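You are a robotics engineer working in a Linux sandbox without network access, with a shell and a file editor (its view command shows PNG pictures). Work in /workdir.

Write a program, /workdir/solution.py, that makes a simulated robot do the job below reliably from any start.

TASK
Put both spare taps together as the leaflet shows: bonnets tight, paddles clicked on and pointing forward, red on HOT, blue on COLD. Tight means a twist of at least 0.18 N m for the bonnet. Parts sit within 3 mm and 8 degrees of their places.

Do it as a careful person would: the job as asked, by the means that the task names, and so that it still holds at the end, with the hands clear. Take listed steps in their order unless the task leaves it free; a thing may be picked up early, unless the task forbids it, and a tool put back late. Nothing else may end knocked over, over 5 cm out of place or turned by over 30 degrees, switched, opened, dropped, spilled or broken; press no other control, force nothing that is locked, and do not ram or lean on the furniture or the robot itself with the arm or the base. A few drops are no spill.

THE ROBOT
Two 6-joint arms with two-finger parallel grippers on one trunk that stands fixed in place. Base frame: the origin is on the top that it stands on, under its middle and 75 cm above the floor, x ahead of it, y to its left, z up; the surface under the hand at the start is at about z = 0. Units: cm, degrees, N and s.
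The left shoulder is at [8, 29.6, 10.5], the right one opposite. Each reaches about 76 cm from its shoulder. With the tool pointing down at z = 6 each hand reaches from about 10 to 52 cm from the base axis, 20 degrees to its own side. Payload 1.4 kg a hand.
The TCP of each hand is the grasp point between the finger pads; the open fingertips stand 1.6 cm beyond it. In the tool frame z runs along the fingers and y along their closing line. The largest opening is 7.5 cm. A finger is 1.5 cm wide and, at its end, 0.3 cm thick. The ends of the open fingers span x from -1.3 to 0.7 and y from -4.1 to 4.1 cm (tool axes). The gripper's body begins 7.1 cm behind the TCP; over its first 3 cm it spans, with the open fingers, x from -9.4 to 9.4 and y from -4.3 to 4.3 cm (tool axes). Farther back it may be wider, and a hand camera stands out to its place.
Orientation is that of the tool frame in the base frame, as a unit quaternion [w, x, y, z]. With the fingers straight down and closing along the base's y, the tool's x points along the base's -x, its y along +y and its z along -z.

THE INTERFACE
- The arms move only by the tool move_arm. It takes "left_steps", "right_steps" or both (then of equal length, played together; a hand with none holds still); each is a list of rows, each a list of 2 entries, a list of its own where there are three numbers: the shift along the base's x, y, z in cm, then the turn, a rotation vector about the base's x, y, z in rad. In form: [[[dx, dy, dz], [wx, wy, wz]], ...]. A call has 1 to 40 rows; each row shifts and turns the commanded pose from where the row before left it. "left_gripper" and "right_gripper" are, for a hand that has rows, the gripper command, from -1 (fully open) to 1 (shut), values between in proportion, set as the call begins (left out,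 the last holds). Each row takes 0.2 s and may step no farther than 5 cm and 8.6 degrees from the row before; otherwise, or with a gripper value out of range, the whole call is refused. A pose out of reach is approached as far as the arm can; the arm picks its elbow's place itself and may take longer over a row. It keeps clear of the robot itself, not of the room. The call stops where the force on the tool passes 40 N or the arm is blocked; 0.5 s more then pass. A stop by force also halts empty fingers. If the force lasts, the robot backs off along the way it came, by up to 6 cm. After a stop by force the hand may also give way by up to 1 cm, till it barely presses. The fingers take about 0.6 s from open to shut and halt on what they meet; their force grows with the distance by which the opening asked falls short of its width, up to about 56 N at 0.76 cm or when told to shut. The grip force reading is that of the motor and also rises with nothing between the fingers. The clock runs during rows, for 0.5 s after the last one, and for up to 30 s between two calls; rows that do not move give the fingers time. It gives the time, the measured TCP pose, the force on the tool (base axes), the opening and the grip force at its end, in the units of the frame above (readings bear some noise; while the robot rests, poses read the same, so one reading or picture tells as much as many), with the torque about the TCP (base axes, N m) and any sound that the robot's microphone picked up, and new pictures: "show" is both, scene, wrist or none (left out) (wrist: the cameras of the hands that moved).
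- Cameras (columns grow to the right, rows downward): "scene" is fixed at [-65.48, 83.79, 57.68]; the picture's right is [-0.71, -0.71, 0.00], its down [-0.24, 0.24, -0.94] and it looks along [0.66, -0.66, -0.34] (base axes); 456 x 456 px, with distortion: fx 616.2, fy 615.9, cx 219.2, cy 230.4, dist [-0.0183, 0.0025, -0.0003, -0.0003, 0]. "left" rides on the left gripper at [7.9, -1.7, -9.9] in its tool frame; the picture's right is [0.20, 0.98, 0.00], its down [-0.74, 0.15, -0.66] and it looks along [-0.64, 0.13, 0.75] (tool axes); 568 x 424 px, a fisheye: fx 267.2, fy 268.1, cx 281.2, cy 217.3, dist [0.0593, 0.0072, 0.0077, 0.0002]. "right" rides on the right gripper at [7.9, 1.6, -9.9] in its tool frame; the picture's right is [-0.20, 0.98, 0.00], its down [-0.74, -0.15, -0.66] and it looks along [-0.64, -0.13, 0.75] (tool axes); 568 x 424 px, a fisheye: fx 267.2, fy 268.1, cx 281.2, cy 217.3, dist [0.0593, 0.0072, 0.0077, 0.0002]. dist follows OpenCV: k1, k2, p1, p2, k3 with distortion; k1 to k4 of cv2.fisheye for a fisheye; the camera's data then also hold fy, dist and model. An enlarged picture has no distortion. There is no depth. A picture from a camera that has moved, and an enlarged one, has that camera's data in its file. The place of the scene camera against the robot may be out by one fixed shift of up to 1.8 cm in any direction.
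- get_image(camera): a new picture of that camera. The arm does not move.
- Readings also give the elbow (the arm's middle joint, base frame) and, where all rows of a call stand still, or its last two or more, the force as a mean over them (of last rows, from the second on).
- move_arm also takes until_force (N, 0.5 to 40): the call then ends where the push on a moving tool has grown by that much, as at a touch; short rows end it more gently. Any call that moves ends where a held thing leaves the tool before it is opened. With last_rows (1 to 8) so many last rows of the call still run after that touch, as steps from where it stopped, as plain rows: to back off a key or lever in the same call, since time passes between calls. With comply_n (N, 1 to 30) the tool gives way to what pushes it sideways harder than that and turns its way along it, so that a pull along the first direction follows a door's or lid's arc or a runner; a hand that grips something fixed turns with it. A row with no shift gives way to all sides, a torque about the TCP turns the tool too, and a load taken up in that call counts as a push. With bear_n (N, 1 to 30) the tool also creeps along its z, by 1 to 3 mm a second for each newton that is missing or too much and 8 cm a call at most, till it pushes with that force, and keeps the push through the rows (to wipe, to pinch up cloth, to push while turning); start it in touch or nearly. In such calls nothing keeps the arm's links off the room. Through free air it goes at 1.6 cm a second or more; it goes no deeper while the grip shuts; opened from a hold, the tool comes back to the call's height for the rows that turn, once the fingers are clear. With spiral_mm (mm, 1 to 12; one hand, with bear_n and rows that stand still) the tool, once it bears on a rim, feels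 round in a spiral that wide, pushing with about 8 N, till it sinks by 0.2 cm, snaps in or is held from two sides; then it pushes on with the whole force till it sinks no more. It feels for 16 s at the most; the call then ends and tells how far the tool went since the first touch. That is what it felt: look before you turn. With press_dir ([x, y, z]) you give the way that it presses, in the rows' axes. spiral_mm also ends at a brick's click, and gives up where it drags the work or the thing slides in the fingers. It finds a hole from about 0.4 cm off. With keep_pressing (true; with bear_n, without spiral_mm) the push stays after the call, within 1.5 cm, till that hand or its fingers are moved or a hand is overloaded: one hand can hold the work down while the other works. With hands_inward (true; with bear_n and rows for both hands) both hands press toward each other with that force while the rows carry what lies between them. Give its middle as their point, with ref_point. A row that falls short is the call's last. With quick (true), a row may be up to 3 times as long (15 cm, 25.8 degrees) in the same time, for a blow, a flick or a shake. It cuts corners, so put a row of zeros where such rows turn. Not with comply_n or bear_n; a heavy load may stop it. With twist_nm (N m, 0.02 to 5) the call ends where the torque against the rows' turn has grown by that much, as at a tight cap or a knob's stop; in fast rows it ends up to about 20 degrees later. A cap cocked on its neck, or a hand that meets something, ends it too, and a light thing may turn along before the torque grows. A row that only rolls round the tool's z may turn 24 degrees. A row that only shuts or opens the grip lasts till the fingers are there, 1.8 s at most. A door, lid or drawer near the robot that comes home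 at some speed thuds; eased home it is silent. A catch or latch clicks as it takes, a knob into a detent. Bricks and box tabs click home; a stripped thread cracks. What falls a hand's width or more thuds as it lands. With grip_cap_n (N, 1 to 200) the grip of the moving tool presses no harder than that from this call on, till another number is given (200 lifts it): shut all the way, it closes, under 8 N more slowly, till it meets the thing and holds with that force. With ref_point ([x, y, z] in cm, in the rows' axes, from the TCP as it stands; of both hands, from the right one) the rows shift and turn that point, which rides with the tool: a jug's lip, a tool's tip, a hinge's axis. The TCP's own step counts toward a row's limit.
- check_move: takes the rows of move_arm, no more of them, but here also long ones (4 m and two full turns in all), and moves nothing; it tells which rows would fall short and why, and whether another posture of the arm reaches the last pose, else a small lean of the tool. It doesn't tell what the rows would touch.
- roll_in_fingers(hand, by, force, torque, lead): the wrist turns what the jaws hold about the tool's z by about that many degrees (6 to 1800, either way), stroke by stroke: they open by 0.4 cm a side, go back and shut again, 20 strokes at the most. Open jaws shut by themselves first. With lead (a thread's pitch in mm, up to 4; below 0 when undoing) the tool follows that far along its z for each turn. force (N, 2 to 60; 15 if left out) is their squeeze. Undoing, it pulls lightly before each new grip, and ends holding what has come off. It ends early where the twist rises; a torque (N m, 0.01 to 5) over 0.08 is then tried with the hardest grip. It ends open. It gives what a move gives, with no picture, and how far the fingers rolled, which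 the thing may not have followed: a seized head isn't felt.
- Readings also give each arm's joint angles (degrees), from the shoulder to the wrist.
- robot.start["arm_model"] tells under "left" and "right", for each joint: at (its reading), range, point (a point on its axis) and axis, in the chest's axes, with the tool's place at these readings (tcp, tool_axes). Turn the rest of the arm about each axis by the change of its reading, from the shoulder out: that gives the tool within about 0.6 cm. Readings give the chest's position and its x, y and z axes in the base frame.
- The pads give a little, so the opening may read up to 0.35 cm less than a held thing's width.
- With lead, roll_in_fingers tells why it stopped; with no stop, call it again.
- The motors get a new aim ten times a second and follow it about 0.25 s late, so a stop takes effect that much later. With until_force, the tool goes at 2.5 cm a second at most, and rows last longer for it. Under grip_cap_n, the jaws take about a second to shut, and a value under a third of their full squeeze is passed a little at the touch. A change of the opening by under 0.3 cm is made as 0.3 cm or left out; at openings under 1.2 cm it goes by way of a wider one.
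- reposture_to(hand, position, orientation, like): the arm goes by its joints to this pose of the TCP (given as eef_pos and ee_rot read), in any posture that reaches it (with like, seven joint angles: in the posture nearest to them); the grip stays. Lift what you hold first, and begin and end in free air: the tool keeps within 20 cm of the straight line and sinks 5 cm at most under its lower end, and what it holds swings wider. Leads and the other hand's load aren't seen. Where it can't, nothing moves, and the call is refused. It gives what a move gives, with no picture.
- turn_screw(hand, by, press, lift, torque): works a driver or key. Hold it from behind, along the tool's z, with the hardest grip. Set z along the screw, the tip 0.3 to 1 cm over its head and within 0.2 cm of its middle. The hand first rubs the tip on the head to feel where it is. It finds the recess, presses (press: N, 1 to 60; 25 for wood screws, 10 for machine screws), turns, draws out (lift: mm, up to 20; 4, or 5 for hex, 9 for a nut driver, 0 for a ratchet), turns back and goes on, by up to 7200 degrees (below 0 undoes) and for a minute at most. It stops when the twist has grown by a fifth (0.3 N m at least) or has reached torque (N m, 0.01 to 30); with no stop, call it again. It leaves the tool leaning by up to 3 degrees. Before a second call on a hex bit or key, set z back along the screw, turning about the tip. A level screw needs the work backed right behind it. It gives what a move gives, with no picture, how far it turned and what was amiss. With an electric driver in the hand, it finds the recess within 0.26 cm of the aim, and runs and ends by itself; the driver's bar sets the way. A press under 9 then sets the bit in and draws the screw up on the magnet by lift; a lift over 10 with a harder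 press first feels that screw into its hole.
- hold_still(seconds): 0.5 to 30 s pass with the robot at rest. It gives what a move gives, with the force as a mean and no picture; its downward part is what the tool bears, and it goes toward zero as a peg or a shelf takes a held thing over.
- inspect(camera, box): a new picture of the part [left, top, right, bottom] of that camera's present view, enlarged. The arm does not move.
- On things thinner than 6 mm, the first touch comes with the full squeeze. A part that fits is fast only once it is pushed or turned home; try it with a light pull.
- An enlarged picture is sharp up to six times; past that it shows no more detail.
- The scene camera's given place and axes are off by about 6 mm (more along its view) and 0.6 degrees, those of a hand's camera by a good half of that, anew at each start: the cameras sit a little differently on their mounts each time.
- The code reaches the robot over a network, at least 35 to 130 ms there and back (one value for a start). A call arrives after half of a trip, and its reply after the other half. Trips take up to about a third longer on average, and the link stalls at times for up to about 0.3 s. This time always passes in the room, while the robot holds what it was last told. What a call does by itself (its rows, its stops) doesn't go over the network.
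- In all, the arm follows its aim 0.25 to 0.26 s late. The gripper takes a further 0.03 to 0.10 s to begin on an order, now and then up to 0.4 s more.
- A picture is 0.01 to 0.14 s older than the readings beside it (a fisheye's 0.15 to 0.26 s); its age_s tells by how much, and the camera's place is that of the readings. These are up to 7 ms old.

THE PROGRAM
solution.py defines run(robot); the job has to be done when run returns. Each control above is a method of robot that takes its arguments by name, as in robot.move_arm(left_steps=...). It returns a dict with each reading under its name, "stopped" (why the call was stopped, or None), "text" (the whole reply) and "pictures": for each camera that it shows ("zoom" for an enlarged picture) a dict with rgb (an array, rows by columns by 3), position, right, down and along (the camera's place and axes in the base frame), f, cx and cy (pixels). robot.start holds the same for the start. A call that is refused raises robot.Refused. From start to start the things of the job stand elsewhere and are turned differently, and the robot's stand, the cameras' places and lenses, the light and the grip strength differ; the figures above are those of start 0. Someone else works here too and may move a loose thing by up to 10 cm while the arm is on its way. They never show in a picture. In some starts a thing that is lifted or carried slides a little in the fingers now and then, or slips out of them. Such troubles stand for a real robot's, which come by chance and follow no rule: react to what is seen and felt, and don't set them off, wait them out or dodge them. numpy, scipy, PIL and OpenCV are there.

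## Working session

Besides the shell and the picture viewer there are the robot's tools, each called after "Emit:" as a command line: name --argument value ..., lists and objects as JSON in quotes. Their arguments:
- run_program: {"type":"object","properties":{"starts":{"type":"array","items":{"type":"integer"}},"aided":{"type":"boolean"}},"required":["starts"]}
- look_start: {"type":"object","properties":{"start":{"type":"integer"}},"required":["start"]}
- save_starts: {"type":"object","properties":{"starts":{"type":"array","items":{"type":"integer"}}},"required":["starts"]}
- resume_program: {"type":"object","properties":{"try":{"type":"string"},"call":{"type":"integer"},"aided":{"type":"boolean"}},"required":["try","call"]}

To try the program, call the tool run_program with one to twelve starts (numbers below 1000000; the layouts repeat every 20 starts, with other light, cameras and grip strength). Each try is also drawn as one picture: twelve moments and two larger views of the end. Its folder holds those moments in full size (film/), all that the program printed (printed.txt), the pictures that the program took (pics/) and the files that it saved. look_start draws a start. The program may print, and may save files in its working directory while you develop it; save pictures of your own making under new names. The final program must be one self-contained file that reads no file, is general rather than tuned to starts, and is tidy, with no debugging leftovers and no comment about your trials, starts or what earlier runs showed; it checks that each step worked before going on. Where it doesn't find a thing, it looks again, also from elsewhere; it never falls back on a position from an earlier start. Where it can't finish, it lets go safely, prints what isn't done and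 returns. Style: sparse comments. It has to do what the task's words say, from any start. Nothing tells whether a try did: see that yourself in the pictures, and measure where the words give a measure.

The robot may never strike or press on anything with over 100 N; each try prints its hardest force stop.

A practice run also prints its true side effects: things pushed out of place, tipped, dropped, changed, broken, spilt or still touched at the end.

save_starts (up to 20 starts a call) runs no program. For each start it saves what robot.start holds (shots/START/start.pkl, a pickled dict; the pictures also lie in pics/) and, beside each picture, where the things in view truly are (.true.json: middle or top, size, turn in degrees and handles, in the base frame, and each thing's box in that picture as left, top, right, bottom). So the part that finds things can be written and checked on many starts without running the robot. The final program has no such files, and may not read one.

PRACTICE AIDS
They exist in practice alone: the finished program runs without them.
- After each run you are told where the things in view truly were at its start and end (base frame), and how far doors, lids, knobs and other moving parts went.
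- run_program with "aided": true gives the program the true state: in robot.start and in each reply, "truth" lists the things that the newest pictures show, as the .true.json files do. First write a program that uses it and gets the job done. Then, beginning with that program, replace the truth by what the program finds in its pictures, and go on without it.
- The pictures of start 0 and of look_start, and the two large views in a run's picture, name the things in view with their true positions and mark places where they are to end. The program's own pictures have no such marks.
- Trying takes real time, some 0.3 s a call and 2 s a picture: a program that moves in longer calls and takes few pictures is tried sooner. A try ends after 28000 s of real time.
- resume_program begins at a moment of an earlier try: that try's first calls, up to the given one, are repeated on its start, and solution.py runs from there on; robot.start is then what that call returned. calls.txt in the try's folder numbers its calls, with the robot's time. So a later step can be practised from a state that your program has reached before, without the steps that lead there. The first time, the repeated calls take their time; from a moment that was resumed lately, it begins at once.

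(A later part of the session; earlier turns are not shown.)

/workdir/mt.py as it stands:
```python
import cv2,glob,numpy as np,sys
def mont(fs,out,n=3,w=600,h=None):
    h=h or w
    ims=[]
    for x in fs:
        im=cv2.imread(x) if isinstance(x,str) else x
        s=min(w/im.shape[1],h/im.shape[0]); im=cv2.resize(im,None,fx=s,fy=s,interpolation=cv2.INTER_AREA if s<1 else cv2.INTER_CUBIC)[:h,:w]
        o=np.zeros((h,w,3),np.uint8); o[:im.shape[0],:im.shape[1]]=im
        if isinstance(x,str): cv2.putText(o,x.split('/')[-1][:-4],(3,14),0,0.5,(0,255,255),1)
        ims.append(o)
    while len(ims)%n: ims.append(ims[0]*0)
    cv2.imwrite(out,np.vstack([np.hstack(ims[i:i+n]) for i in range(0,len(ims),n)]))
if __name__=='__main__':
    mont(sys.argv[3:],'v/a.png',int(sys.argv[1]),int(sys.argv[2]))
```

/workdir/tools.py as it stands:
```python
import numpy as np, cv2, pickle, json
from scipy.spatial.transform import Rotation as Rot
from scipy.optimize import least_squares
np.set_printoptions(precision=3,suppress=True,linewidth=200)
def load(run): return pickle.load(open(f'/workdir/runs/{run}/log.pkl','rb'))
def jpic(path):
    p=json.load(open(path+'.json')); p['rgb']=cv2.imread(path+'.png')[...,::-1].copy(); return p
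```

```bash
cd /workdir; wc -l src/*.py dev.py lib.py; cat build.py; cat dev.py; cat src/a_geom.py
```

```text
  149 src/a_geom.py
  137 src/b_shapes.py
  219 src/c_vision.py
  349 src/d_arm.py
  170 src/e_scene.py
  189 src/f_find.py
  229 src/g_plan.py
  387 src/h_job.py
   47 dev.py
   49 lib.py
 1925 total
import sys,glob
s=''.join(open(f).read() for f in sorted(glob.glob('/workdir/src/[a-z]_*.py')))
if len(sys.argv)>1:
    s+=open('/workdir/dev.py').read()
    if sys.argv[1]!='dev': s+='\n'+open(sys.argv[1]).read()
    s+='\n_run = run\ndef run(robot): dev_run(_run, robot)\n'
compile(s,'solution.py','exec'); open('/workdir/solution.py','w').write(s); print(s.count('\n'),'lines')

# ---------------------------------------------------------------- DEV
import pickle, time, traceback
np.set_printoptions(precision=3, suppress=True, linewidth=200)
LOG = []
def _pack(reply):
    r = dict(reply); pics = {}
    for k, p in (r.get("pictures") or {}).items():
        p = dict(p); p["png"] = cv2.imencode(".png", np.ascontiguousarray(p.pop("rgb")), [cv2.IMWRITE_PNG_COMPRESSION, 1])[1]; pics[k] = p
    r["pictures"] = pics
    return r
_call = Link.call
def _logged(self, name, **k):
    if not LOG: LOG.append(("start", {}, _pack(self.robot.start)))
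    try:
        r = _call(self, name, **k)
    except Trouble as e:
        LOG.append(("refused", k, {"why": str(e), "pictures": {}})); raise
    LOG.append((name, k, _pack(r)))
    return r
Link.call = _logged
def note(tag, **k):
    LOG.append(("note", dict(k, tag=tag), {"pictures": {}}))
_view = Arm.view
def _noted(self, picture, T=None):
    v = _view(self, picture, T)
    if picture is not self.lens:
        v.index = len(LOG) - 1
        LOG[-1][2]["view"] = dict(arm=self.name, T=v.T.copy(), tool=self.pose, x=self.x.copy(), opening=self.opening, q=self.joints, read=self.read_pose, t=self.link.last['time_s'], held=self.held and (self.held.kind.name, self.held.T.copy()))
    return v
Arm.view = _noted
_see = Calibration.see_board
def _seen(self, arm, view, shape, blocks=(), guess=None):
    before = view.T.copy(); ok = _see(self, arm, view, shape, blocks, guess)
    e = gap(before @ inv(arm.mount()), arm.pose); ag = view.agreement(shape, self.board, blocks)
    LOG[view.index][2]["view"].update(T=view.T.copy(), tool=arm.pose, x=arm.x.copy(), board=self.board, ok=ok, moved=e, support=ag.mean(), n=len(ag))
    return ok
Calibration.see_board = _seen
def dev_run(body, robot):
    t0 = time.time(); c0 = time.process_time()
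    try:
        body(robot)
    except Exception:
        traceback.print_exc(file=__import__("sys").stdout)
    finally:
        print("real", round(time.time() - t0), "cpu", round(time.process_time() - c0), "calls", len(LOG))
        pickle.dump(LOG, open("log.pkl", "wb"))
"""Puts the two spare taps together: cups, stems, springs, bonnets, paddles. Units: cm, N, rad."""
import collections
import functools
import itertools

import cv2
import numpy as np
from scipy.spatial import ConvexHull, cKDTree
from scipy.spatial.transform import Rotation

DEG = np.pi / 180
UP = np.array([0.0, 0.0, 1.0])
DOWN = np.diag([-1.0, 1.0, -1.0])
SIDE = {"left": 1, "right": -1}


class Trouble(Exception):
    """A step did not work; it may be tried again."""


# ---------------------------------------------------------------- geometry

def norm(v):
    return np.linalg.norm(v, axis=-1)


def unit(v):
    v = np.asarray(v, float)
    return v / np.maximum(norm(v), 1e-12)[..., None]


def wrap(a):
    return (a + np.pi) % (2 * np.pi) - np.pi


def turn(w):
    return cv2.Rodrigues(np.array(w, float))[0]


def rotvec(R):
    return Rotation.from_matrix(R).as_rotvec()


def pose(R=None, p=(0, 0, 0)):
    T = np.eye(4)
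    if R is not None:
        T[:3, :3] = R
    T[:3, 3] = p
    return T


def inv(T):
    return pose(T[:3, :3].T, -T[:3, :3].T @ T[:3, 3])


def apply(T, P):
    return np.asarray(P, float) @ T[:3, :3].T + T[:3, 3]


def shifted(T, d):
    return pose(T[:3, :3], T[:3, 3] + d)


def nudged(T, x):
    return T @ pose(turn(x[3:]), x[:3])


def gap(A, B):
    """The x for which nudged(A, x) is B."""
    D = inv(A) @ B
    return np.r_[D[:3, 3], rotvec(D[:3, :3])]


def carried(lever, doubt):
    """The covariance of a nudge to a pose, from the doubt in one to a frame that stands at lever within it."""
    R, p = lever[:3, :3], lever[:3, 3]
    carry = np.block([[R, np.cross(p, R.T).T], [np.zeros((3, 3)), R]])
    return carry @ np.diag(np.square(doubt)) @ carry.T


def about(frame, w):
    """The motion that turns by w in a frame's axes, about its origin."""
    return frame @ pose(turn(w)) @ inv(frame)


def between(start, goal):
    """Poses along the straight way to a goal."""
    d, w = goal[:3, 3] - start[:3, 3], rotvec(goal[:3, :3] @ start[:3, :3].T)
    n = int(max(norm(d) / 1.5, norm(w) / (6 * DEG))) + 1
    return [pose(turn(w * t) @ start[:3, :3], start[:3, 3] + d * t) for t in np.arange(1, n + 1) / n]


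def heading(v):
    return np.arctan2(v[1], v[0])


def angle(a, b):
    return np.arccos(np.clip(unit(a) @ unit(b), -1, 1))


def align(a, b):
    """The smallest rotation that takes direction a to b."""
    return turn(unit(np.cross(a, b)) * angle(a, b))


def hull(points):
    """A convex solid as rows of face planes."""
    return np.unique(np.round(ConvexHull(points).equations, 6), axis=0)


def box(x0, x1, y0, y1, z0, z1):
    return hull(list(itertools.product((x0, x1), (y0, y1), (z0, z1))))


def cylinder(r, z0, z1, x=0.0, y=0.0):
    a = np.arange(20) * np.pi / 10
    wall = np.c_[np.cos(a), np.sin(a), 0 * a, -r * 0.99 - x * np.cos(a) - y * np.sin(a)]
    return np.vstack([wall, [0, 0, 1, -z1], [0, 0, -1, z0]])


def placed(T, solids):
    back = inv(T)
    return [s @ back for s in solids]


def clearance(points, solids):
    return min(((points @ s[:, :3].T + s[:, 3]).max(1).min() for s in solids), default=99.0)


def crossings(points, eye, solids, grow):
    """For each solid, grown by a margin, which points have it between them and the eye."""
    planes, firsts = np.vstack(solids), np.cumsum([0] + [len(s) for s in solids[:-1]])
    a = planes[:, :3] @ points.T + planes[:, 3:] - grow
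    b = (planes[:, :3] @ eye + planes[:, 3] - grow)[:, None]
    t = a / np.where(np.abs(a - b) < 1e-9, 1e-9, a - b)
    enter, leave = np.where(b <= a, t, 0).clip(0), np.where(b > a, t, 1).clip(None, 1)
    if len(solids) == 1:
        return (enter.max(0) < leave.min(0))[None]
    return np.maximum.reduceat(enter, firsts) < np.minimum.reduceat(leave, firsts)


def hidden(points, eye, solids, grow):
    out = np.zeros(len(points), bool)
    if len(solids) > 3 and len(points):
        middle = points.mean(0)
        solids = itertools.compress(solids, crossings(middle[None], eye, solids, grow + norm(points - middle).max())[:, 0])
    for solid in solids:
        out |= crossings(points, eye, [solid], grow)[0]
    return out
```

```bash
cd /workdir; cat src/d_arm.py
```

```text
# ---------------------------------------------------------------- arms

JOINTS = [0, 1, 3, 4, 5, 6]
UPPER, FORE, WRIST = 26.41, 25.22, (-4.4, 0, -16.63)
# An arm's unknowns: joint offsets, their slopes, sag at shoulder and elbow, the camera's mount,
# a shift in the base's axes and one in the tool's.
ARM_DOUBT = np.r_[np.full(6, 2.0 * DEG), np.full(6, 0.007), 0.1 * DEG, 0.3 * DEG,
                  0.4, 0.4, 0.6, np.full(3, 0.4 * DEG), np.full(3, 3.0), 0.2, 0.05, 0.05]
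MOUNT = np.s_[14:20]
PLAY = np.r_[np.full(3, 0.06), np.full(3, 0.15 * DEG)]


def tool_turn(yaw, pitch=0.0):
    """Fingers down, their backs toward yaw; a positive pitch lowers the camera's side."""
    return turn(yaw * UP) @ turn([0, -pitch, 0]) @ DOWN


def yaw_of(T):
    return wrap(heading(T[:3, 1]) - np.pi / 2)


def pitch_of(T):
    fingers = T[:3, 2] @ tool_turn(yaw_of(T))
    return np.arctan2(-fingers[0], fingers[2])


class Arm:
    """One arm: its joint model, corrected by the unknowns x, and its moves in true coordinates."""

    def __init__(self, link, name):
        self.link, self.name, self.side = link, name, SIDE[name]
        model, chest = link.last["arm_model"][name], np.array(link.last["chest position"])
        self.at = np.array(model["at"])[JOINTS] * DEG
        self.range = np.array(model["range"])[JOINTS] * DEG
        self.points = np.array(model["point"])[JOINTS] + chest
        self.axes = unit(np.array(model["axis"])[JOINTS])
        self.tool = pose(turn(rotvec(np.array(model["tool_axes"]).T)), model["tcp"] + chest)
        self.base = self.points[0] * [1, 1, 0]
        along = unit([-0.6435, 0.1315 * self.side, 0.754])
        down = unit(np.cross(along, [0.2003 * self.side, 0.9797, 0]))
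        self.drawn_mount = pose(np.array([np.cross(down, along), down, along]).T, (7.9, -1.645 * self.side, -9.95))
        self.lens = link.last["pictures"][name]
        self.x = np.zeros(len(ARM_DOUBT))
        self.x[13] = 0.3 * DEG
        self.held = None  # a Thing, in the tool's axes
        self.shut = False

    def chain(self, q):
        T, axes, points = np.eye(4), [], []
        for a, p, d in zip(self.axes, self.points, q - self.at):
            axes.append(T[:3, :3] @ a)
            points.append(T[:3, :3] @ p + T[:3, 3])
            R = turn(a * d)
            T = T @ pose(R, p - R @ p)
        return T @ self.tool, np.array(axes), np.array(points)

    def true_joints(self, q, x):
        T, axes, points = self.chain(q)
        masses = np.array([1.2, 1.0, 0.5, 0.8])
        middles = np.array([points[1:3].mean(0), points[2:4].mean(0), points[4], apply(T, (0, 0, -10))])
        load = [masses[j - 1:] @ np.cross(middles[j - 1:] - points[j], -0.0981 * UP) @ axes[j] for j in (1, 2)]
        sag = np.r_[0, x[12] * (load[0] - 5), x[13] * (load[1] - 4.5), 0, 0, 0]
        return q + x[:6] + x[6:12] * (q - [0.5, 0.2, 1.6, 1.2, 1.57, 0.3]) + sag

    def true_pose(self, q, read, x=None):
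        x = self.x if x is None else x
        T = self.chain(self.true_joints(q, x))[0] @ inv(self.chain(q)[0]) @ read
        return shifted(T, x[20:23] + T[:3, :3] @ x[23:])

    def mount(self, x=None):
        return nudged(self.drawn_mount, (self.x if x is None else x)[MOUNT])

    def angles(self, T):
        """The joint angles of the drawn arm for a pose; beyond its reach, the elbow's is out of range."""
        wrist = apply(T, WRIST) - self.base
        swing = heading(wrist)
        R = turn(-swing * UP) @ T[:3, :3]
        pitch, aside = np.arctan2(-R[0, 2], -R[2, 2]), np.arcsin(np.clip(R[1, 2], -1, 1))
        roll = heading((turn([0, pitch, 0]) @ turn([aside, 0, 0])).T @ -R[:, 0])
        r = np.hypot(*wrist[:2]) + 7.4 * np.sin(pitch) - 2.0
        z = wrist[2] + 7.4 * np.cos(pitch) - self.points[1, 2]
        bend = (r * r + z * z - UPPER ** 2 - FORE ** 2) / (2 * UPPER * FORE)
        elbow = np.arccos(max(bend, -1)) if bend < 0.97 else -1.0
        shoulder = np.arctan2(r, z) - np.arctan2(FORE * np.sin(elbow), UPPER + FORE * np.cos(elbow))
        elbow += 13.74 * DEG
        return np.array([-self.side * swing, shoulder, elbow, pitch - shoulder - elbow + np.pi,
                         np.pi / 2 + self.side * aside, self.side * roll])

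    def within(self, q, margin):
        return bool(np.all((q > self.range[:, 0] + margin) & (q < self.range[:, 1] - margin)))

    def reaches(self, T, margin=2.5 * DEG):
        return self.within(self.angles(shifted(T, -self.x[20:23])) - self.x[:6], margin)

    def solve(self, T):
        """The joint readings at which the tool truly stands at T."""
        wanted = self.angles(shifted(T, -self.x[20:23] - T[:3, :3] @ self.x[23:]))
        q = wanted - self.x[:6]
        for _ in range(3):
            q = q + wanted - self.angles(self.chain(self.true_joints(q, self.x))[0])
        if not self.within(q, -DEG):
            raise Trouble(f"the {self.name} arm cannot reach {np.round(T[:3, 3], 1)}")
        return q

    def reading(self, key):
        return self.link.last[f"{self.name}_{key}"]

    @property
    def joints(self):
        return np.array(self.reading("joint angles"))[JOINTS] * DEG

    @property
    def read_pose(self):
        return pose(Rotation.from_quat(np.roll(self.reading("ee_rot"), -1)).as_matrix(), self.reading("eef_pos"))

    @property
    def pose(self):
        return self.true_pose(self.joints, self.read_pose)

    @property
    def opening(self):
        return self.reading("opening")

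    def command(self, T):
        """The pose to ask for so that the tool truly stands at T."""
        return self.chain(self.solve(T))[0]

    def steps(self, commands):
        pairs = zip([self.read_pose] + commands, commands)
        return [(b[:3, 3] - a[:3, 3], rotvec(b[:3, :3] @ a[:3, :3].T)) for a, b in pairs]

    def rows(self, path):
        rows = []
        for shift, spin in self.steps([self.command(T) for T in path]):
            n = int(max(norm(shift) / 4.5, norm(spin) / (8.3 * DEG))) + 1
            rows += [[(shift / n).tolist(), (spin / n).tolist()]] * n
        return rows

    def spares_itself(self, path):
        """Asks the robot whether a path, and the room round its end, is clear of its own body."""
        if min(self.polar(T)[1] for T in path) > 20:
            return True
        end = shifted(path[-1], -self.x[20:23])
        inward = unit((self.base - end[:3, 3]) * [1, 1, 0])
        around = [shifted(end, 0.7 * (inward + s * np.cross(UP, inward))) for s in (1, -1)]
        commands = [self.command(T) for T in path[::-1][::len(path) // 30 + 1][::-1]] + around
        rows = [[shift.tolist(), spin.tolist()] for shift, spin in self.steps(commands)]
        return "body" not in self.link.call("check_move", **{f"{self.name}_steps": rows})["text"]

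    def play(self, rows, opening=None, rest=0, **options):
        rows = rows + [[[0, 0, 0], [0, 0, 0]]] * rest
        if opening is not None:
            self.shut = opening == 0
            options[f"{self.name}_gripper"] = float(np.clip(1 - opening / 3.75, -1, 1))
        for i in range(0, len(rows), 40):
            reply = self.link.call("move_arm", **{f"{self.name}_steps": rows[i:i + 40]}, **options)
            if reply["stopped"]:
                break
        return reply

    def line(self, goal):
        return between(self.pose, goal)

    def polar(self, T):
        """A pose as swing, radius and height about the arm's base, yaw against the swing, and lean."""
        p = T[:3, 3] - self.base
        lean = rotvec(T[:3, :3] @ tool_turn(yaw_of(T)).T) @ turn(yaw_of(T) * UP)
        return np.r_[heading(p), np.hypot(*p[:2]), p[2], wrap(yaw_of(T) - heading(p)), lean]

    def unpolar(self, c):
        R = turn((c[0] + c[3]) * UP) @ turn(c[4:]) @ DOWN
        return pose(R, self.base + [c[1] * np.cos(c[0]), c[1] * np.sin(c[0]), c[2]])

    def arc(self, start, goal):
        a, b = self.polar(start), self.polar(goal)
        d = b - a
        span = np.hypot(norm(d[1:3]), d[0] * max(a[1], b[1]))
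        n = int(max(span / 2.2, (abs(d[0] + d[3]) + norm(d[4:])) / (5.2 * DEG))) + 1
        return [self.unpolar(a + d * t * t * (3 - 2 * t)) for t in np.arange(1, n + 1) / n]

    def move(self, path, **options):
        reply = self.play(self.rows(path), **options)
        if reply["stopped"]:
            if "asked" not in reply["stopped"]:
                raise Trouble(reply["stopped"].split(";")[0])
        elif "bear_n" not in options and norm(self.pose[:3, 3] - path[-1][:3, 3]) > 2.0:
            raise Trouble(f"the {self.name} arm fell short")
        return reply

    def settle(self, goal, within=0.04, tries=4):
        """Steps toward a pose till the fingertips rest there."""
        for _ in range(tries):
            miss = gap(goal, self.pose)
            if norm(miss[:2]) < within and abs(miss[2]) < 2 * within and norm(miss[3:]) < 0.8 * DEG:
                break
            self.move(self.line(goal))

    def headroom(self, T, rise):
        """A pose raised by rise, or as far as the arm reaches."""
        return next((U for U in (shifted(T, d * UP) for d in np.arange(rise, 0, -0.3)) if self.reaches(U, DEG)), T)

    def rise(self, by):
        self.move(self.line(self.headroom(self.pose, by)))

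    def lower(self, path, force=4):
        """Follows a path downward till something lastingly resists. Gives the height left to go."""
        for attempt in range(3):
            z = self.pose[2, 3]
            reply = self.move([T for T in path[:-1] if T[2, 3] < z] + path[-1:], until_force=force)
            left = self.pose[2, 3] - path[-1][2, 3]
            if not reply["stopped"] or left < 0.45 or (attempt and z - self.pose[2, 3] < 0.15):
                break
        return left

    def close(self, force):
        self.play([], opening=0, rest=8, grip_cap_n=force)

    def open(self, opening):
        self.play([], opening=opening, rest=4)
        self.held = None

    def grips(self, kind):
        return 0.62 * kind.width - 0.1 < self.opening < kind.width + 0.3

    def view(self, picture, T=None):
        T = self.pose if T is None else T
        return View(picture, T @ self.mount(), placed(T, hand_solids(self.opening)))

    @property
    def load(self):
        return placed(self.pose, self.held.solids) if self.held else []

    def look(self):
        return self.view(self.link.call("get_image", camera=self.name)["pictures"][self.name])

    def enlarge(self, frame):
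        return self.view(self.link.call("inspect", camera=self.name, box=frame)["pictures"]["zoom"])

    def zoom(self, point, radius):
        """An enlarged view of what lies within a radius of a point."""
        wide = self.view(self.lens)
        half = min(max(44.0, radius * wide.scale(point)), 110.0)
        u, v = np.clip(wide.project(point), half, wide.size - half)
        return self.enlarge([int(u - half), int(v - half), int(u + half), int(v + half)])


class Link:
    """The robot with its latest readings."""

    def __init__(self, robot):
        self.robot, self.last = robot, dict(robot.start)

    def call(self, name, **arguments):
        try:
            reply = getattr(self.robot, name)(**arguments)
        except self.robot.Refused as refusal:
            raise Trouble(f"{name} was refused: {refusal}") from None
        if name != "check_move":
            self.last.update(reply)
        return reply


class Calibration:
    """A Kalman filter over both arms' unknowns and the board's place (x, y, yaw)."""

    def __init__(self, arms):
        self.arms = arms
        self.place = np.zeros(3)
        self.P = np.diag(np.r_[ARM_DOUBT, ARM_DOUBT, 3.0, 3.0, 0.2] ** 2)
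        for arm in arms:
            self.trust_fingertips(arm)

    @property
    def board(self):
        return pose(turn(self.place[2] * UP), (*self.place[:2], 0))

    def fix_board(self):
        """From now on the board stays where it is reckoned to be, and the arms' unknowns take up the rest."""
        self.P = self.P - self.P[:, -3:] @ np.linalg.solve(self.P[-3:, -3:], self.P[-3:])

    def span(self, arm):
        n = len(ARM_DOUBT)
        return np.r_[np.arange(n) + n * self.arms.index(arm), np.arange(3) + 2 * n]

    def linearize(self, arm, model):
        x = np.r_[arm.x, self.place]
        T = model(x)
        H = np.zeros((6, len(self.P)))
        H[:, self.span(arm)] = np.array([gap(T, model(x + d * 1e-5)) for d in np.eye(len(x))]).T / 1e-5
        return T, H

    def update(self, H, miss, info, slack):
        info = np.linalg.solve(np.eye(6) + info @ slack, info)
        gain = self.P @ H.T @ np.linalg.solve(np.eye(6) + info @ H @ self.P @ H.T, info)
        step = gain @ miss
        self.P = self.P - gain @ H @ self.P
        self.P = (self.P + self.P.T) / 2
        for arm in self.arms:
            arm.x = arm.x + step[self.span(arm)[:-3]]
        self.place = self.place + step[-3:]

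    def trust_fingertips(self, arm):
        """In the middle of an arm's reach its fingertips lie near where they are read."""
        q = arm.solve(arm.unpolar(np.r_[-arm.side * 15 * DEG, 25, 5, 0, 0, 0, 0]))
        read = arm.chain(q)[0]
        T, H = self.linearize(arm, lambda x: arm.true_pose(q, read, x[:-3]))
        self.update(H, gap(T, read), np.diag([8.0, 8.0, 8.0, 0, 0, 0]), np.zeros((6, 6)))

    def see_fingers(self, arm, views):
        """Finds the camera's mount from the outline of the open fingers."""
        _, H = self.linearize(arm, lambda x: inv(arm.mount(x[:-3])))
        shape, T = finger_outline(arm.opening), np.eye(4)
        for view in views:
            view.T, view.blocks = arm.mount(), []
        wide, *close = views
        tries = [shifted(T, d * unit(-wide.eye)) for d in (-0.8, -0.4, 0, 0.4, 0.8)]
        (shift, _), T = max(((wide.slide(shape, t, 24), t) for t in tries), key=lambda pair: pair[0][1])
        aim = wide.ray(wide.project(T[:3, 3]) + shift)
        T = pose(p=wide.eye + aim * norm(T[:3, 3] - wide.eye))
        spread = ARM_DOUBT[MOUNT] * [2, 2, 2, 1, 1, 1]
        T, info = fit([wide], shape, T, spread, (8, 5, 3, 2), prior=np.eye(4))
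        if close:
            T, info = fit(close, shape, T, spread, (12, 8, 5, 4), prior=np.eye(4))
        support = min(view.support(shape, T, sigma=1.5) for view in close or [wide])
        if support > 0.4:
            self.update(H, gap(np.eye(4), T), info, np.diag(np.r_[np.full(3, 0.01), np.full(3, 0.3 * DEG)] ** 2))
        return support

    def see_board(self, arm, view, shape, blocks=(), guess=None):
        """Fits the board's landmarks in a wide view and learns from them. Tells whether they fitted."""
        q, read = arm.joints, arm.read_pose

        def model(x):
            board = pose(turn(x[-1] * UP), (x[-3], x[-2], 0))
            return inv(arm.true_pose(q, read, x[:-3]) @ arm.mount(x[:-3])) @ board

        expected, H = self.linearize(arm, model)
        expected = view.T @ expected
        slack = carried(inv(expected) @ arm.pose, PLAY)
        doubt = H @ self.P @ H.T + slack
        reaches = (5, 3, 2, 2) if guess is None else (12, 10, 8, 6, 4, 3, 2, 2)
        T, info = fit([view], shape, expected if guess is None else guess, 4 * doubt, reaches, blocks, expected)
        agreement = view.agreement(shape, T, blocks)
        if len(agreement) < 25 or agreement.mean() < 0.55:
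            return False
        self.update(H, gap(expected, T), info, slack)
        view.T = arm.pose @ arm.mount()
        return True
```

```bash
cd /workdir; cat src/h_job.py
```

```text
# ---------------------------------------------------------------- looking round

FRAMES = ([88, 2, 296, 210], [272, 2, 480, 210])


class Explorer:
    """Moves the arms about, keeps them calibrated, and finds the parts."""

    def __init__(self, robot):
        self.link = Link(robot)
        self.arms = [Arm(self.link, name) for name in ("right", "left")]
        self.calibration = Calibration(self.arms)
        self.scene = Scene(self.calibration)
        self.router = Router(self.scene)
        self.sightings = {arm: 0 for arm in self.arms}
        self.sweeps = 0

    def perch(self, arm, swing, radius=21.0, z=16.0, roll=0):
        """An upright pose, swung by so many degrees toward the other arm."""
        return arm.unpolar(np.r_[-arm.side * swing * DEG, radius, z, roll * DEG, 0, 0, 0])

    def park(self, arm):
        goal = self.perch(arm, -10, z=14.5)
        if norm(arm.pose[:3, 3] - goal[:3, 3]) > 3:
            arm.move(self.router.route(arm, goal, arm.opening))

    def travel(self, arm, goal, opening=None):
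        for other in self.arms:
            if other is not arm:
                self.park(other)
        arm.move(self.router.route(arm, goal, max(arm.opening, opening or 0)), opening=opening)

    def learn(self, arm):
        """Corrects the arm's model by a look at the board."""
        view, landmarks = arm.look(), self.scene.landmarks()
        blocks = arm.load
        see = functools.partial(self.calibration.see_board, arm, view, landmarks, blocks)
        if any(self.sightings.values()):
            settled = self.sightings[arm] > 1
            fitted = (settled and see()) or see(swivel(view, landmarks, self.scene.board, 22 if settled else 45, blocks))
        else:
            match, guess = find_labels(view, (28, -5), (12, 35))
            if match < 0.5:
                return False
            self.calibration.place = np.r_[guess[:2, 3], heading(guess[:3, 0])]
            fitted = see(guess)
        self.sightings[arm] += fitted
        return fitted

    def check_camera(self, arm):
        """Finds how the camera sits on the hand, with the table behind the open fingers."""
        for swing in (-10, 10, -25, 25):
            arm.move(arm.arc(arm.pose, self.perch(arm, swing, z=14.5)), opening=7.5)
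            views = [arm.look()] + [arm.zoom(apply(arm.pose, (0, s * 3.75, 0.3)), 2.4) for s in (1, -1)]
            if self.calibration.see_fingers(arm, views) > 0.4:
                return
        raise Trouble(f"the {arm.name} camera does not show the fingers")

    def find_board(self):
        for arm in self.arms:
            for swing in (45, 20, 65, -5, -25):
                arm.move(arm.arc(arm.pose, self.perch(arm, swing)))
                if self.learn(arm):
                    return
            arm.move(arm.arc(arm.pose, self.perch(arm, -10, z=14.5)))
        raise Trouble("the tap holder is nowhere to be seen")

    def calibrate(self):
        for arm in self.arms:
            self.check_camera(arm)
        self.find_board()
        for arm in self.arms:
            x, y, _ = apply(self.scene.holder, (-3.5, 0, 0))
            point = np.array([x, np.clip(y, arm.base[1] - 26, arm.base[1] + 26), 0])
            for roll in (0, 35, -35, 15, -15, 50, -50):
                goal = self.router.lookout(arm, point, roll * DEG) if self.sightings[arm] < 3 else None
                if goal is not None:
                    self.travel(arm, goal)
                    self.learn(arm)
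        self.calibration.fix_board()

    def sweep(self, cells, least):
        """Yields enlarged views till they have covered the cells, as far as the cameras can."""
        options, roll = [], (0, 30, -30, 55, -55)[self.sweeps % 5]
        self.sweeps += 1
        for arm, swing, radius in itertools.product(self.arms, range(-45, 91, 15), (20.5, 28)):
            T = self.perch(arm, swing, radius, 16 if radius < 25 else 14.5, roll)
            if arm.reaches(T) and self.scene.room(arm, T, self.scene.obstacles(), finger_sweep(0.0, 7.5)) > 1:
                view = arm.view(arm.lens, T)
                uv = view.project(cells)
                shown = ~hidden(cells, view.eye, view.blocks + self.scene.blocks(), 0.4)
                options.append((arm, T, [shown & np.all((uv > np.add(f[:2], 12)) & (uv < np.subtract(f[2:], 12)), 1) for f in FRAMES]))
        unseen, chosen = np.ones(len(cells), bool), []
        while options:
            arm, T, covers = max(options, key=lambda option: (np.any(option[2], 0) & unseen).sum())
            frames = [f for f, cover in zip(FRAMES, covers) if (cover & unseen).sum() >= least]
            if not frames:
                break
            chosen.append((arm, T, frames))
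            unseen &= ~np.any(covers, 0)
        chosen.sort(key=lambda c: (-c[0].side, c[0].polar(c[1])[0]))
        for arm, T, frames in chosen:
            self.travel(arm, T, 7.5)
            self.learn(arm)
            for frame in frames:
                yield arm.enlarge(frame)

    def zone(self, beyond=0):
        """Points over the board and round it."""
        x, y = np.meshgrid(np.arange(-15 - beyond, 13.5, 1.5), np.arange(-33 - beyond, 41 + beyond, 1.5))
        cells = apply(self.scene.board, np.c_[x.ravel(), y.ravel(), np.full(x.size, 1.2)])
        return cells[self.scene.floor(cells, 0.5) < 1]

    def survey(self, cells, least, wanted=None):
        """Maps the parts among the cells, or stops at one of a wanted kind."""
        for view in self.sweep(cells, least):
            for thing in sight(view, self.scene):
                self.scene.enter(thing, close=False)
            if wanted and self.scene.likeliest(wanted, 1):
                return

    def glance(self, arm, point):
        """Brings the map up to date round a point below the hand."""
        view = arm.zoom(point, 5.5)
        view.blocks += arm.load
        for thing in sight(view, self.scene):
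            if thing.score > thing.kind.least + 0.05:
                self.scene.enter(thing, close=True)

    def relocate(self, arm, thing, reach):
        """Measures a part below the hand anew. One that has gone is struck off the map."""
        seen = relocate(arm.zoom(thing.middle, thing.kind.radius + reach + 0.6), self.scene, thing, reach)
        if seen is None:
            self.scene.things.remove(thing)
            self.lost = thing.middle
            raise Trouble(f"the {thing.kind.name} is not where it was")
        thing.T = seen.T


# ---------------------------------------------------------------- the job

class Job(Explorer):
    def __init__(self, robot):
        super().__init__(robot)
        self.tight = set()
        self.lost = None
        self.setbacks = 0

    def plan(self, kind, taps, source=None):
        return Plan(self.scene, self.arms, kind, taps, source, self.setbacks)

    def choose(self, things, taps, arm=None):
        plans = [(self.plan(thing.kind, taps, thing), thing) for thing in things]
        return simplest(lambda relays: [plan.pickup(arm, thing, relays) for plan, thing in plans])

    def take(self, kind, taps):
        """Picks up the part that is easiest to get onto one of the taps. Gives the arm that holds it."""
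        _, arm, G, _, _, thing = self.choose(self.scene.likeliest(kind, len(taps)), taps)
        self.travel(arm, shifted(G, HOVER * UP), kind.gape)
        self.learn(arm)
        self.glance(arm, thing.middle)
        near = [t for t in self.scene.things if t.kind is kind and norm(t.middle - thing.middle) < 0.8 + kind.radius / 2]
        if not near:
            raise Trouble(f"what looked like a {kind.name} is something else")
        thing = near[0]
        self.relocate(arm, thing, 0.5)
        _, _, G, held, _, _ = self.choose([thing], taps, arm)
        if np.abs(gap(arm.pose, shifted(G, HOVER * UP)) * [1, 1, 1, 8, 8, 8]).max() > 1:
            self.travel(arm, shifted(G, HOVER * UP))
        grasp = inv(thing.T) @ G
        thing.misses += 1
        arm.move(between(arm.pose, shifted(G, 3.2 * UP)) + [shifted(G, 2 * UP)])
        self.relocate(arm, thing, 0.4)
        G = thing.T @ grasp
        if arm.lower([shifted(G, 1.3 * UP), G], 5) > 0.45:
            raise Trouble(f"something is in the way of the fingers at the {kind.name}")
        arm.settle(G, 0.12, 2)
        dx, _, dz = gap(arm.pose, G)[:3]
        arm.close(kind.force)
        if not arm.grips(kind):
            raise Trouble(f"the fingers missed the {kind.name}")
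        arm.held = Thing(kind, shifted(held.T, (dx, 0, dz)))
        self.scene.things.remove(thing)
        self.check_held(arm, arm.zoom(apply(arm.pose, arm.held.middle), kind.radius + 0.7), lifted=False)
        arm.rise(HOVER)
        return arm

    def check_held(self, arm, view, lifted=True):
        if not (arm.grips(arm.held.kind) and find_held(view, arm, lifted)):
            arm.held.misses += 1
            raise Trouble(f"the {arm.held.kind.name} does not sit in the fingers as it should")

    def put_down(self, step):
        arm, kind, T = step.arm, step.held.kind, step.G @ step.held.T
        spot = self.scene.grounded(apply(T, kind.middle))
        self.travel(arm, shifted(step.G, HOVER * UP))
        self.learn(arm)
        self.glance(arm, spot)
        if any(norm((t.middle - spot)[:2]) < t.kind.radius / 2 + kind.radius + 0.5 for t in self.scene.things):
            raise Trouble(f"the place for the {kind.name} is taken")
        find_held(arm.zoom(apply(arm.pose, arm.held.middle), kind.radius + 1.0), arm, lifted=True)
        G = T @ inv(arm.held.T)
        if not arm.grips(kind) or arm.lower([shifted(G, 3 * UP), shifted(G, 0.8 * UP), shifted(G, -0.15 * UP)], 3) > 1.5:
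            raise Trouble(f"the {kind.name} could not be put down")
        arm.open(kind.gape)
        if abs(T[2, 2]) > 0.9 and kind.round:
            T = kind.resting(align(T[:3, 2], UP * T[2, 2]) @ T[:3, :3], spot)
        self.scene.enter(Thing(kind, T, evidence=200), close=True)
        arm.rise(HOVER)

    def sight_tap(self, arm, name, tap):
        """Measures the held part and the tap below it in one view. Gives the tap's pose."""
        low, high = apply(tap, 5.8 * UP), apply(arm.pose @ arm.held.T, arm.held.kind.middle * [1, 1, 2])
        view = arm.zoom((low + high) / 2, 0.36 * norm(high - low) + 1.6)
        self.check_held(arm, view)
        return find_tap(view, self.scene, name, tap, arm.load)

    def insert(self, step):
        """Brings the held part over its tap, by sight, and lowers it till it is guided."""
        arm, kind, name = step.arm, step.held.kind, step.tap
        turned = (inv(self.scene.tap(name)) @ step.G @ step.held.T)[:3, :3]

        def over(tap, height):
            return tap @ pose(turned, height * UP) @ inv(arm.held.T)

        tap = self.scene.tap(name)
        start = over(tap, kind.entry + 0.7)
        if not kind.round:
            start = shifted(start, 3.0 * arm.side * start[:3, 1])
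        self.travel(arm, arm.headroom(start, 1.2 * kind.round))
        self.learn(arm)
        tap = self.sight_tap(arm, name, self.scene.tap(name))
        arm.move(arm.line(over(tap, kind.entry + 0.45)) + [over(tap, kind.aim)])
        arm.settle(over(tap, kind.aim))
        for tolerance in (0.05, 0.06, 0.08, 0.11) if kind.round else ():
            tap = self.sight_tap(arm, name, pose(tap[:3, :3], (*tap[:2, 3], 0)))
            miss = gap(tap @ pose(turned, kind.aim * UP), arm.pose @ arm.held.T)
            if norm(miss[:2]) < tolerance and norm(miss[3:5]) < 2 * DEG:
                break
            arm.settle(over(tap, kind.aim))
        goal = over(tap, kind.release - 0.2)
        goal = shifted(goal, max(0, RIM + 0.15 - apply(goal, FINGERTIP)[:, 2].min()) * UP)
        arm.lower([over(tap, kind.aim - 0.25), goal])
        if (inv(tap) @ arm.pose @ arm.held.T)[2, 3] > kind.release + 0.35:
            raise Trouble(f"the {kind.name} did not go onto the {name} tap")
        if not kind.round:
            self.click(arm)
        arm.open(kind.gape)
        self.scene.fitted[name].append(kind)
        arm.rise(max(2.5, kind.entry + 0.7 - kind.release))
        self.check_fitted(arm, kind, name, tap)

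    def click(self, arm):
        """Presses a paddle till it snaps on, and tries it with a light pull."""
        def force(rise):
            reply = arm.play([[[0, 0, rise], [0, 0, 0]]], rest=2)
            return arm.reading("contact_force")[2], "snap" in str(reply.get("heard"))

        for _ in range(8):
            push, snapped = force(-0.25)
            if snapped or push > 30:
                break
        low = arm.pose[2, 3]
        while arm.pose[2, 3] < low + 0.5:
            if force(0.25)[0] < -4:
                force(-0.15)
                return
        raise Trouble("the paddle did not click on")

    def check_fitted(self, arm, kind, name, tap):
        view = arm.zoom(apply(tap, (0, 0, 7.8)) - 1.0 * (not kind.round) * tap[:3, 0], kind.radius + 1.4)
        seen = find_on_tap(view, self.scene, kind, name, tap)
        return seen

    def screw(self, name):
        """Turns a bonnet down its thread, stroke by stroke, and tightens it."""
        kind = KINDS["bonnet"]
        arm = min(self.arms, key=lambda arm: norm(self.scene.tap(name)[:3, 3] - arm.base))
        swing = heading(self.scene.tap(name)[:3, 3] - arm.base)

        def grasp(roll):
            return pose(tool_turn(swing + roll * DEG), apply(tap, (height + 2.6) * UP))

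        def stroke(degrees, step, sink=0.0):
            n = int(abs(degrees) / step) + 1
            return [shifted(about(tap, -degrees * t * DEG * UP) @ arm.pose, -sink * t * UP) for t in np.arange(1, n + 1) / n]

        tap, height = self.scene.tap(name), kind.release
        self.travel(arm, arm.headroom(grasp(100), 2.8), kind.gape)
        self.learn(arm)
        tap, height = find_bonnet(arm.zoom(apply(tap, 7.4 * UP), 2.9), self.scene, name, self.scene.tap(name))
        arm.lower([shifted(grasp(100), 1.8 * UP), grasp(100)], 6)
        for _ in range(9):
            arm.settle(grasp(100), 0.06, 2)
            tap, height = find_bonnet(arm.zoom(apply(tap, 7.4 * UP), 2.9), self.scene, name, tap)
            arm.settle(grasp(100), 0.08, 2)
            arm.close(kind.force)
            if not arm.grips(kind):
                raise Trouble(f"the fingers missed the {name} bonnet")
            if height > 6.62:
                stopped = arm.move(stroke(200, 7), bear_n=6, twist_nm=0.25)["stopped"]
            else:
                stopped = arm.move(stroke(200, 7, 0.16), twist_nm=0.15)["stopped"]
            arm.open(kind.gape)
            if stopped:
                break
            arm.move(arm.arc(arm.pose, grasp(100)))
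        arm.move(arm.arc(arm.pose, grasp(40)))
        tap, height = find_bonnet(arm.zoom(apply(tap, 7.4 * UP), 2.9), self.scene, name, tap)
        arm.settle(grasp(40), 0.08, 2)
        arm.close(45)
        if height > kind.seat + 0.2:
            arm.move(stroke(-60, 7))
            raise Trouble(f"the {name} bonnet binds above its seat")
        stops = [bool(arm.move(stroke(45, 2.5), twist_nm=0.45)["stopped"]) for _ in range(2)]
        arm.open(kind.gape)
        arm.rise(3.5)
        if not all(stops):
            raise Trouble(f"the {name} bonnet is not tight yet")
        self.tight.add(name)

    def search(self, kind):
        """Looks for a part round where one was lost, then all over."""
        cells = self.zone(9)
        if self.lost is not None:
            self.survey(cells[norm(cells - self.lost) < 16], 6, kind)
        if not self.scene.likeliest(kind, 1):
            self.survey(cells, 4, kind)
        if not self.scene.likeliest(kind, 1):
            raise Trouble(f"no {kind.name} is to be seen")

    def fit(self, kind, taps):
        """Gets one part of a kind onto one of the taps."""
        for _ in range(5):
            arm = next((arm for arm in self.arms if arm.held), None)
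            if arm is None:
                if not self.scene.likeliest(kind, 1):
                    self.search(kind)
                arm = self.take(kind, taps)
            plan = self.plan(kind, taps)
            step = simplest(lambda relays: [plan.onward(arm, arm.held, -1 if arm.held.misses else relays)])
            if step.tap:
                return self.insert(step)
            self.put_down(step)
        raise Trouble(f"the {kind.name} does not get to a tap")

    def recover(self):
        """Frees the hands after a step went wrong. A part that is still held stays so."""
        for arm in self.arms:
            if arm.held:
                arm.play([], rest=5)
                if not arm.grips(arm.held.kind):
                    self.lost, arm.held = arm.pose[:3, 3] * [1, 1, 0], None
            if arm.shut and not arm.held:
                arm.open(arm.opening + 1.3)
            if arm.pose[2, 3] < 12:
                arm.play(arm.rows(arm.line(arm.headroom(arm.pose, HOVER))))

    def insist(self, action, *arguments):
        for self.setbacks in range(10):
            try:
                return action(*arguments)
            except Trouble as trouble:
                print(f"{trouble}; trying again")
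                self.recover()
        raise Trouble("too many setbacks")

    def lacking(self, kind):
        taps = {"red paddle": ["HOT"], "blue paddle": ["COLD"]}.get(kind.name, TAPS)
        return [name for name in taps if kind not in self.scene.fitted[name]]

    def assemble(self):
        self.calibrate()
        self.insist(self.survey, self.zone(), 8)
        for kind in KINDS.values():
            while self.lacking(kind):
                self.insist(self.fit, kind, self.lacking(kind))
                for name in TAPS:
                    if KINDS["bonnet"] in self.scene.fitted[name] and name not in self.tight:
                        self.insist(self.screw, name)
        for arm in self.arms:
            self.insist(self.park, arm)


def run(robot):
    Job(robot).assemble()
```

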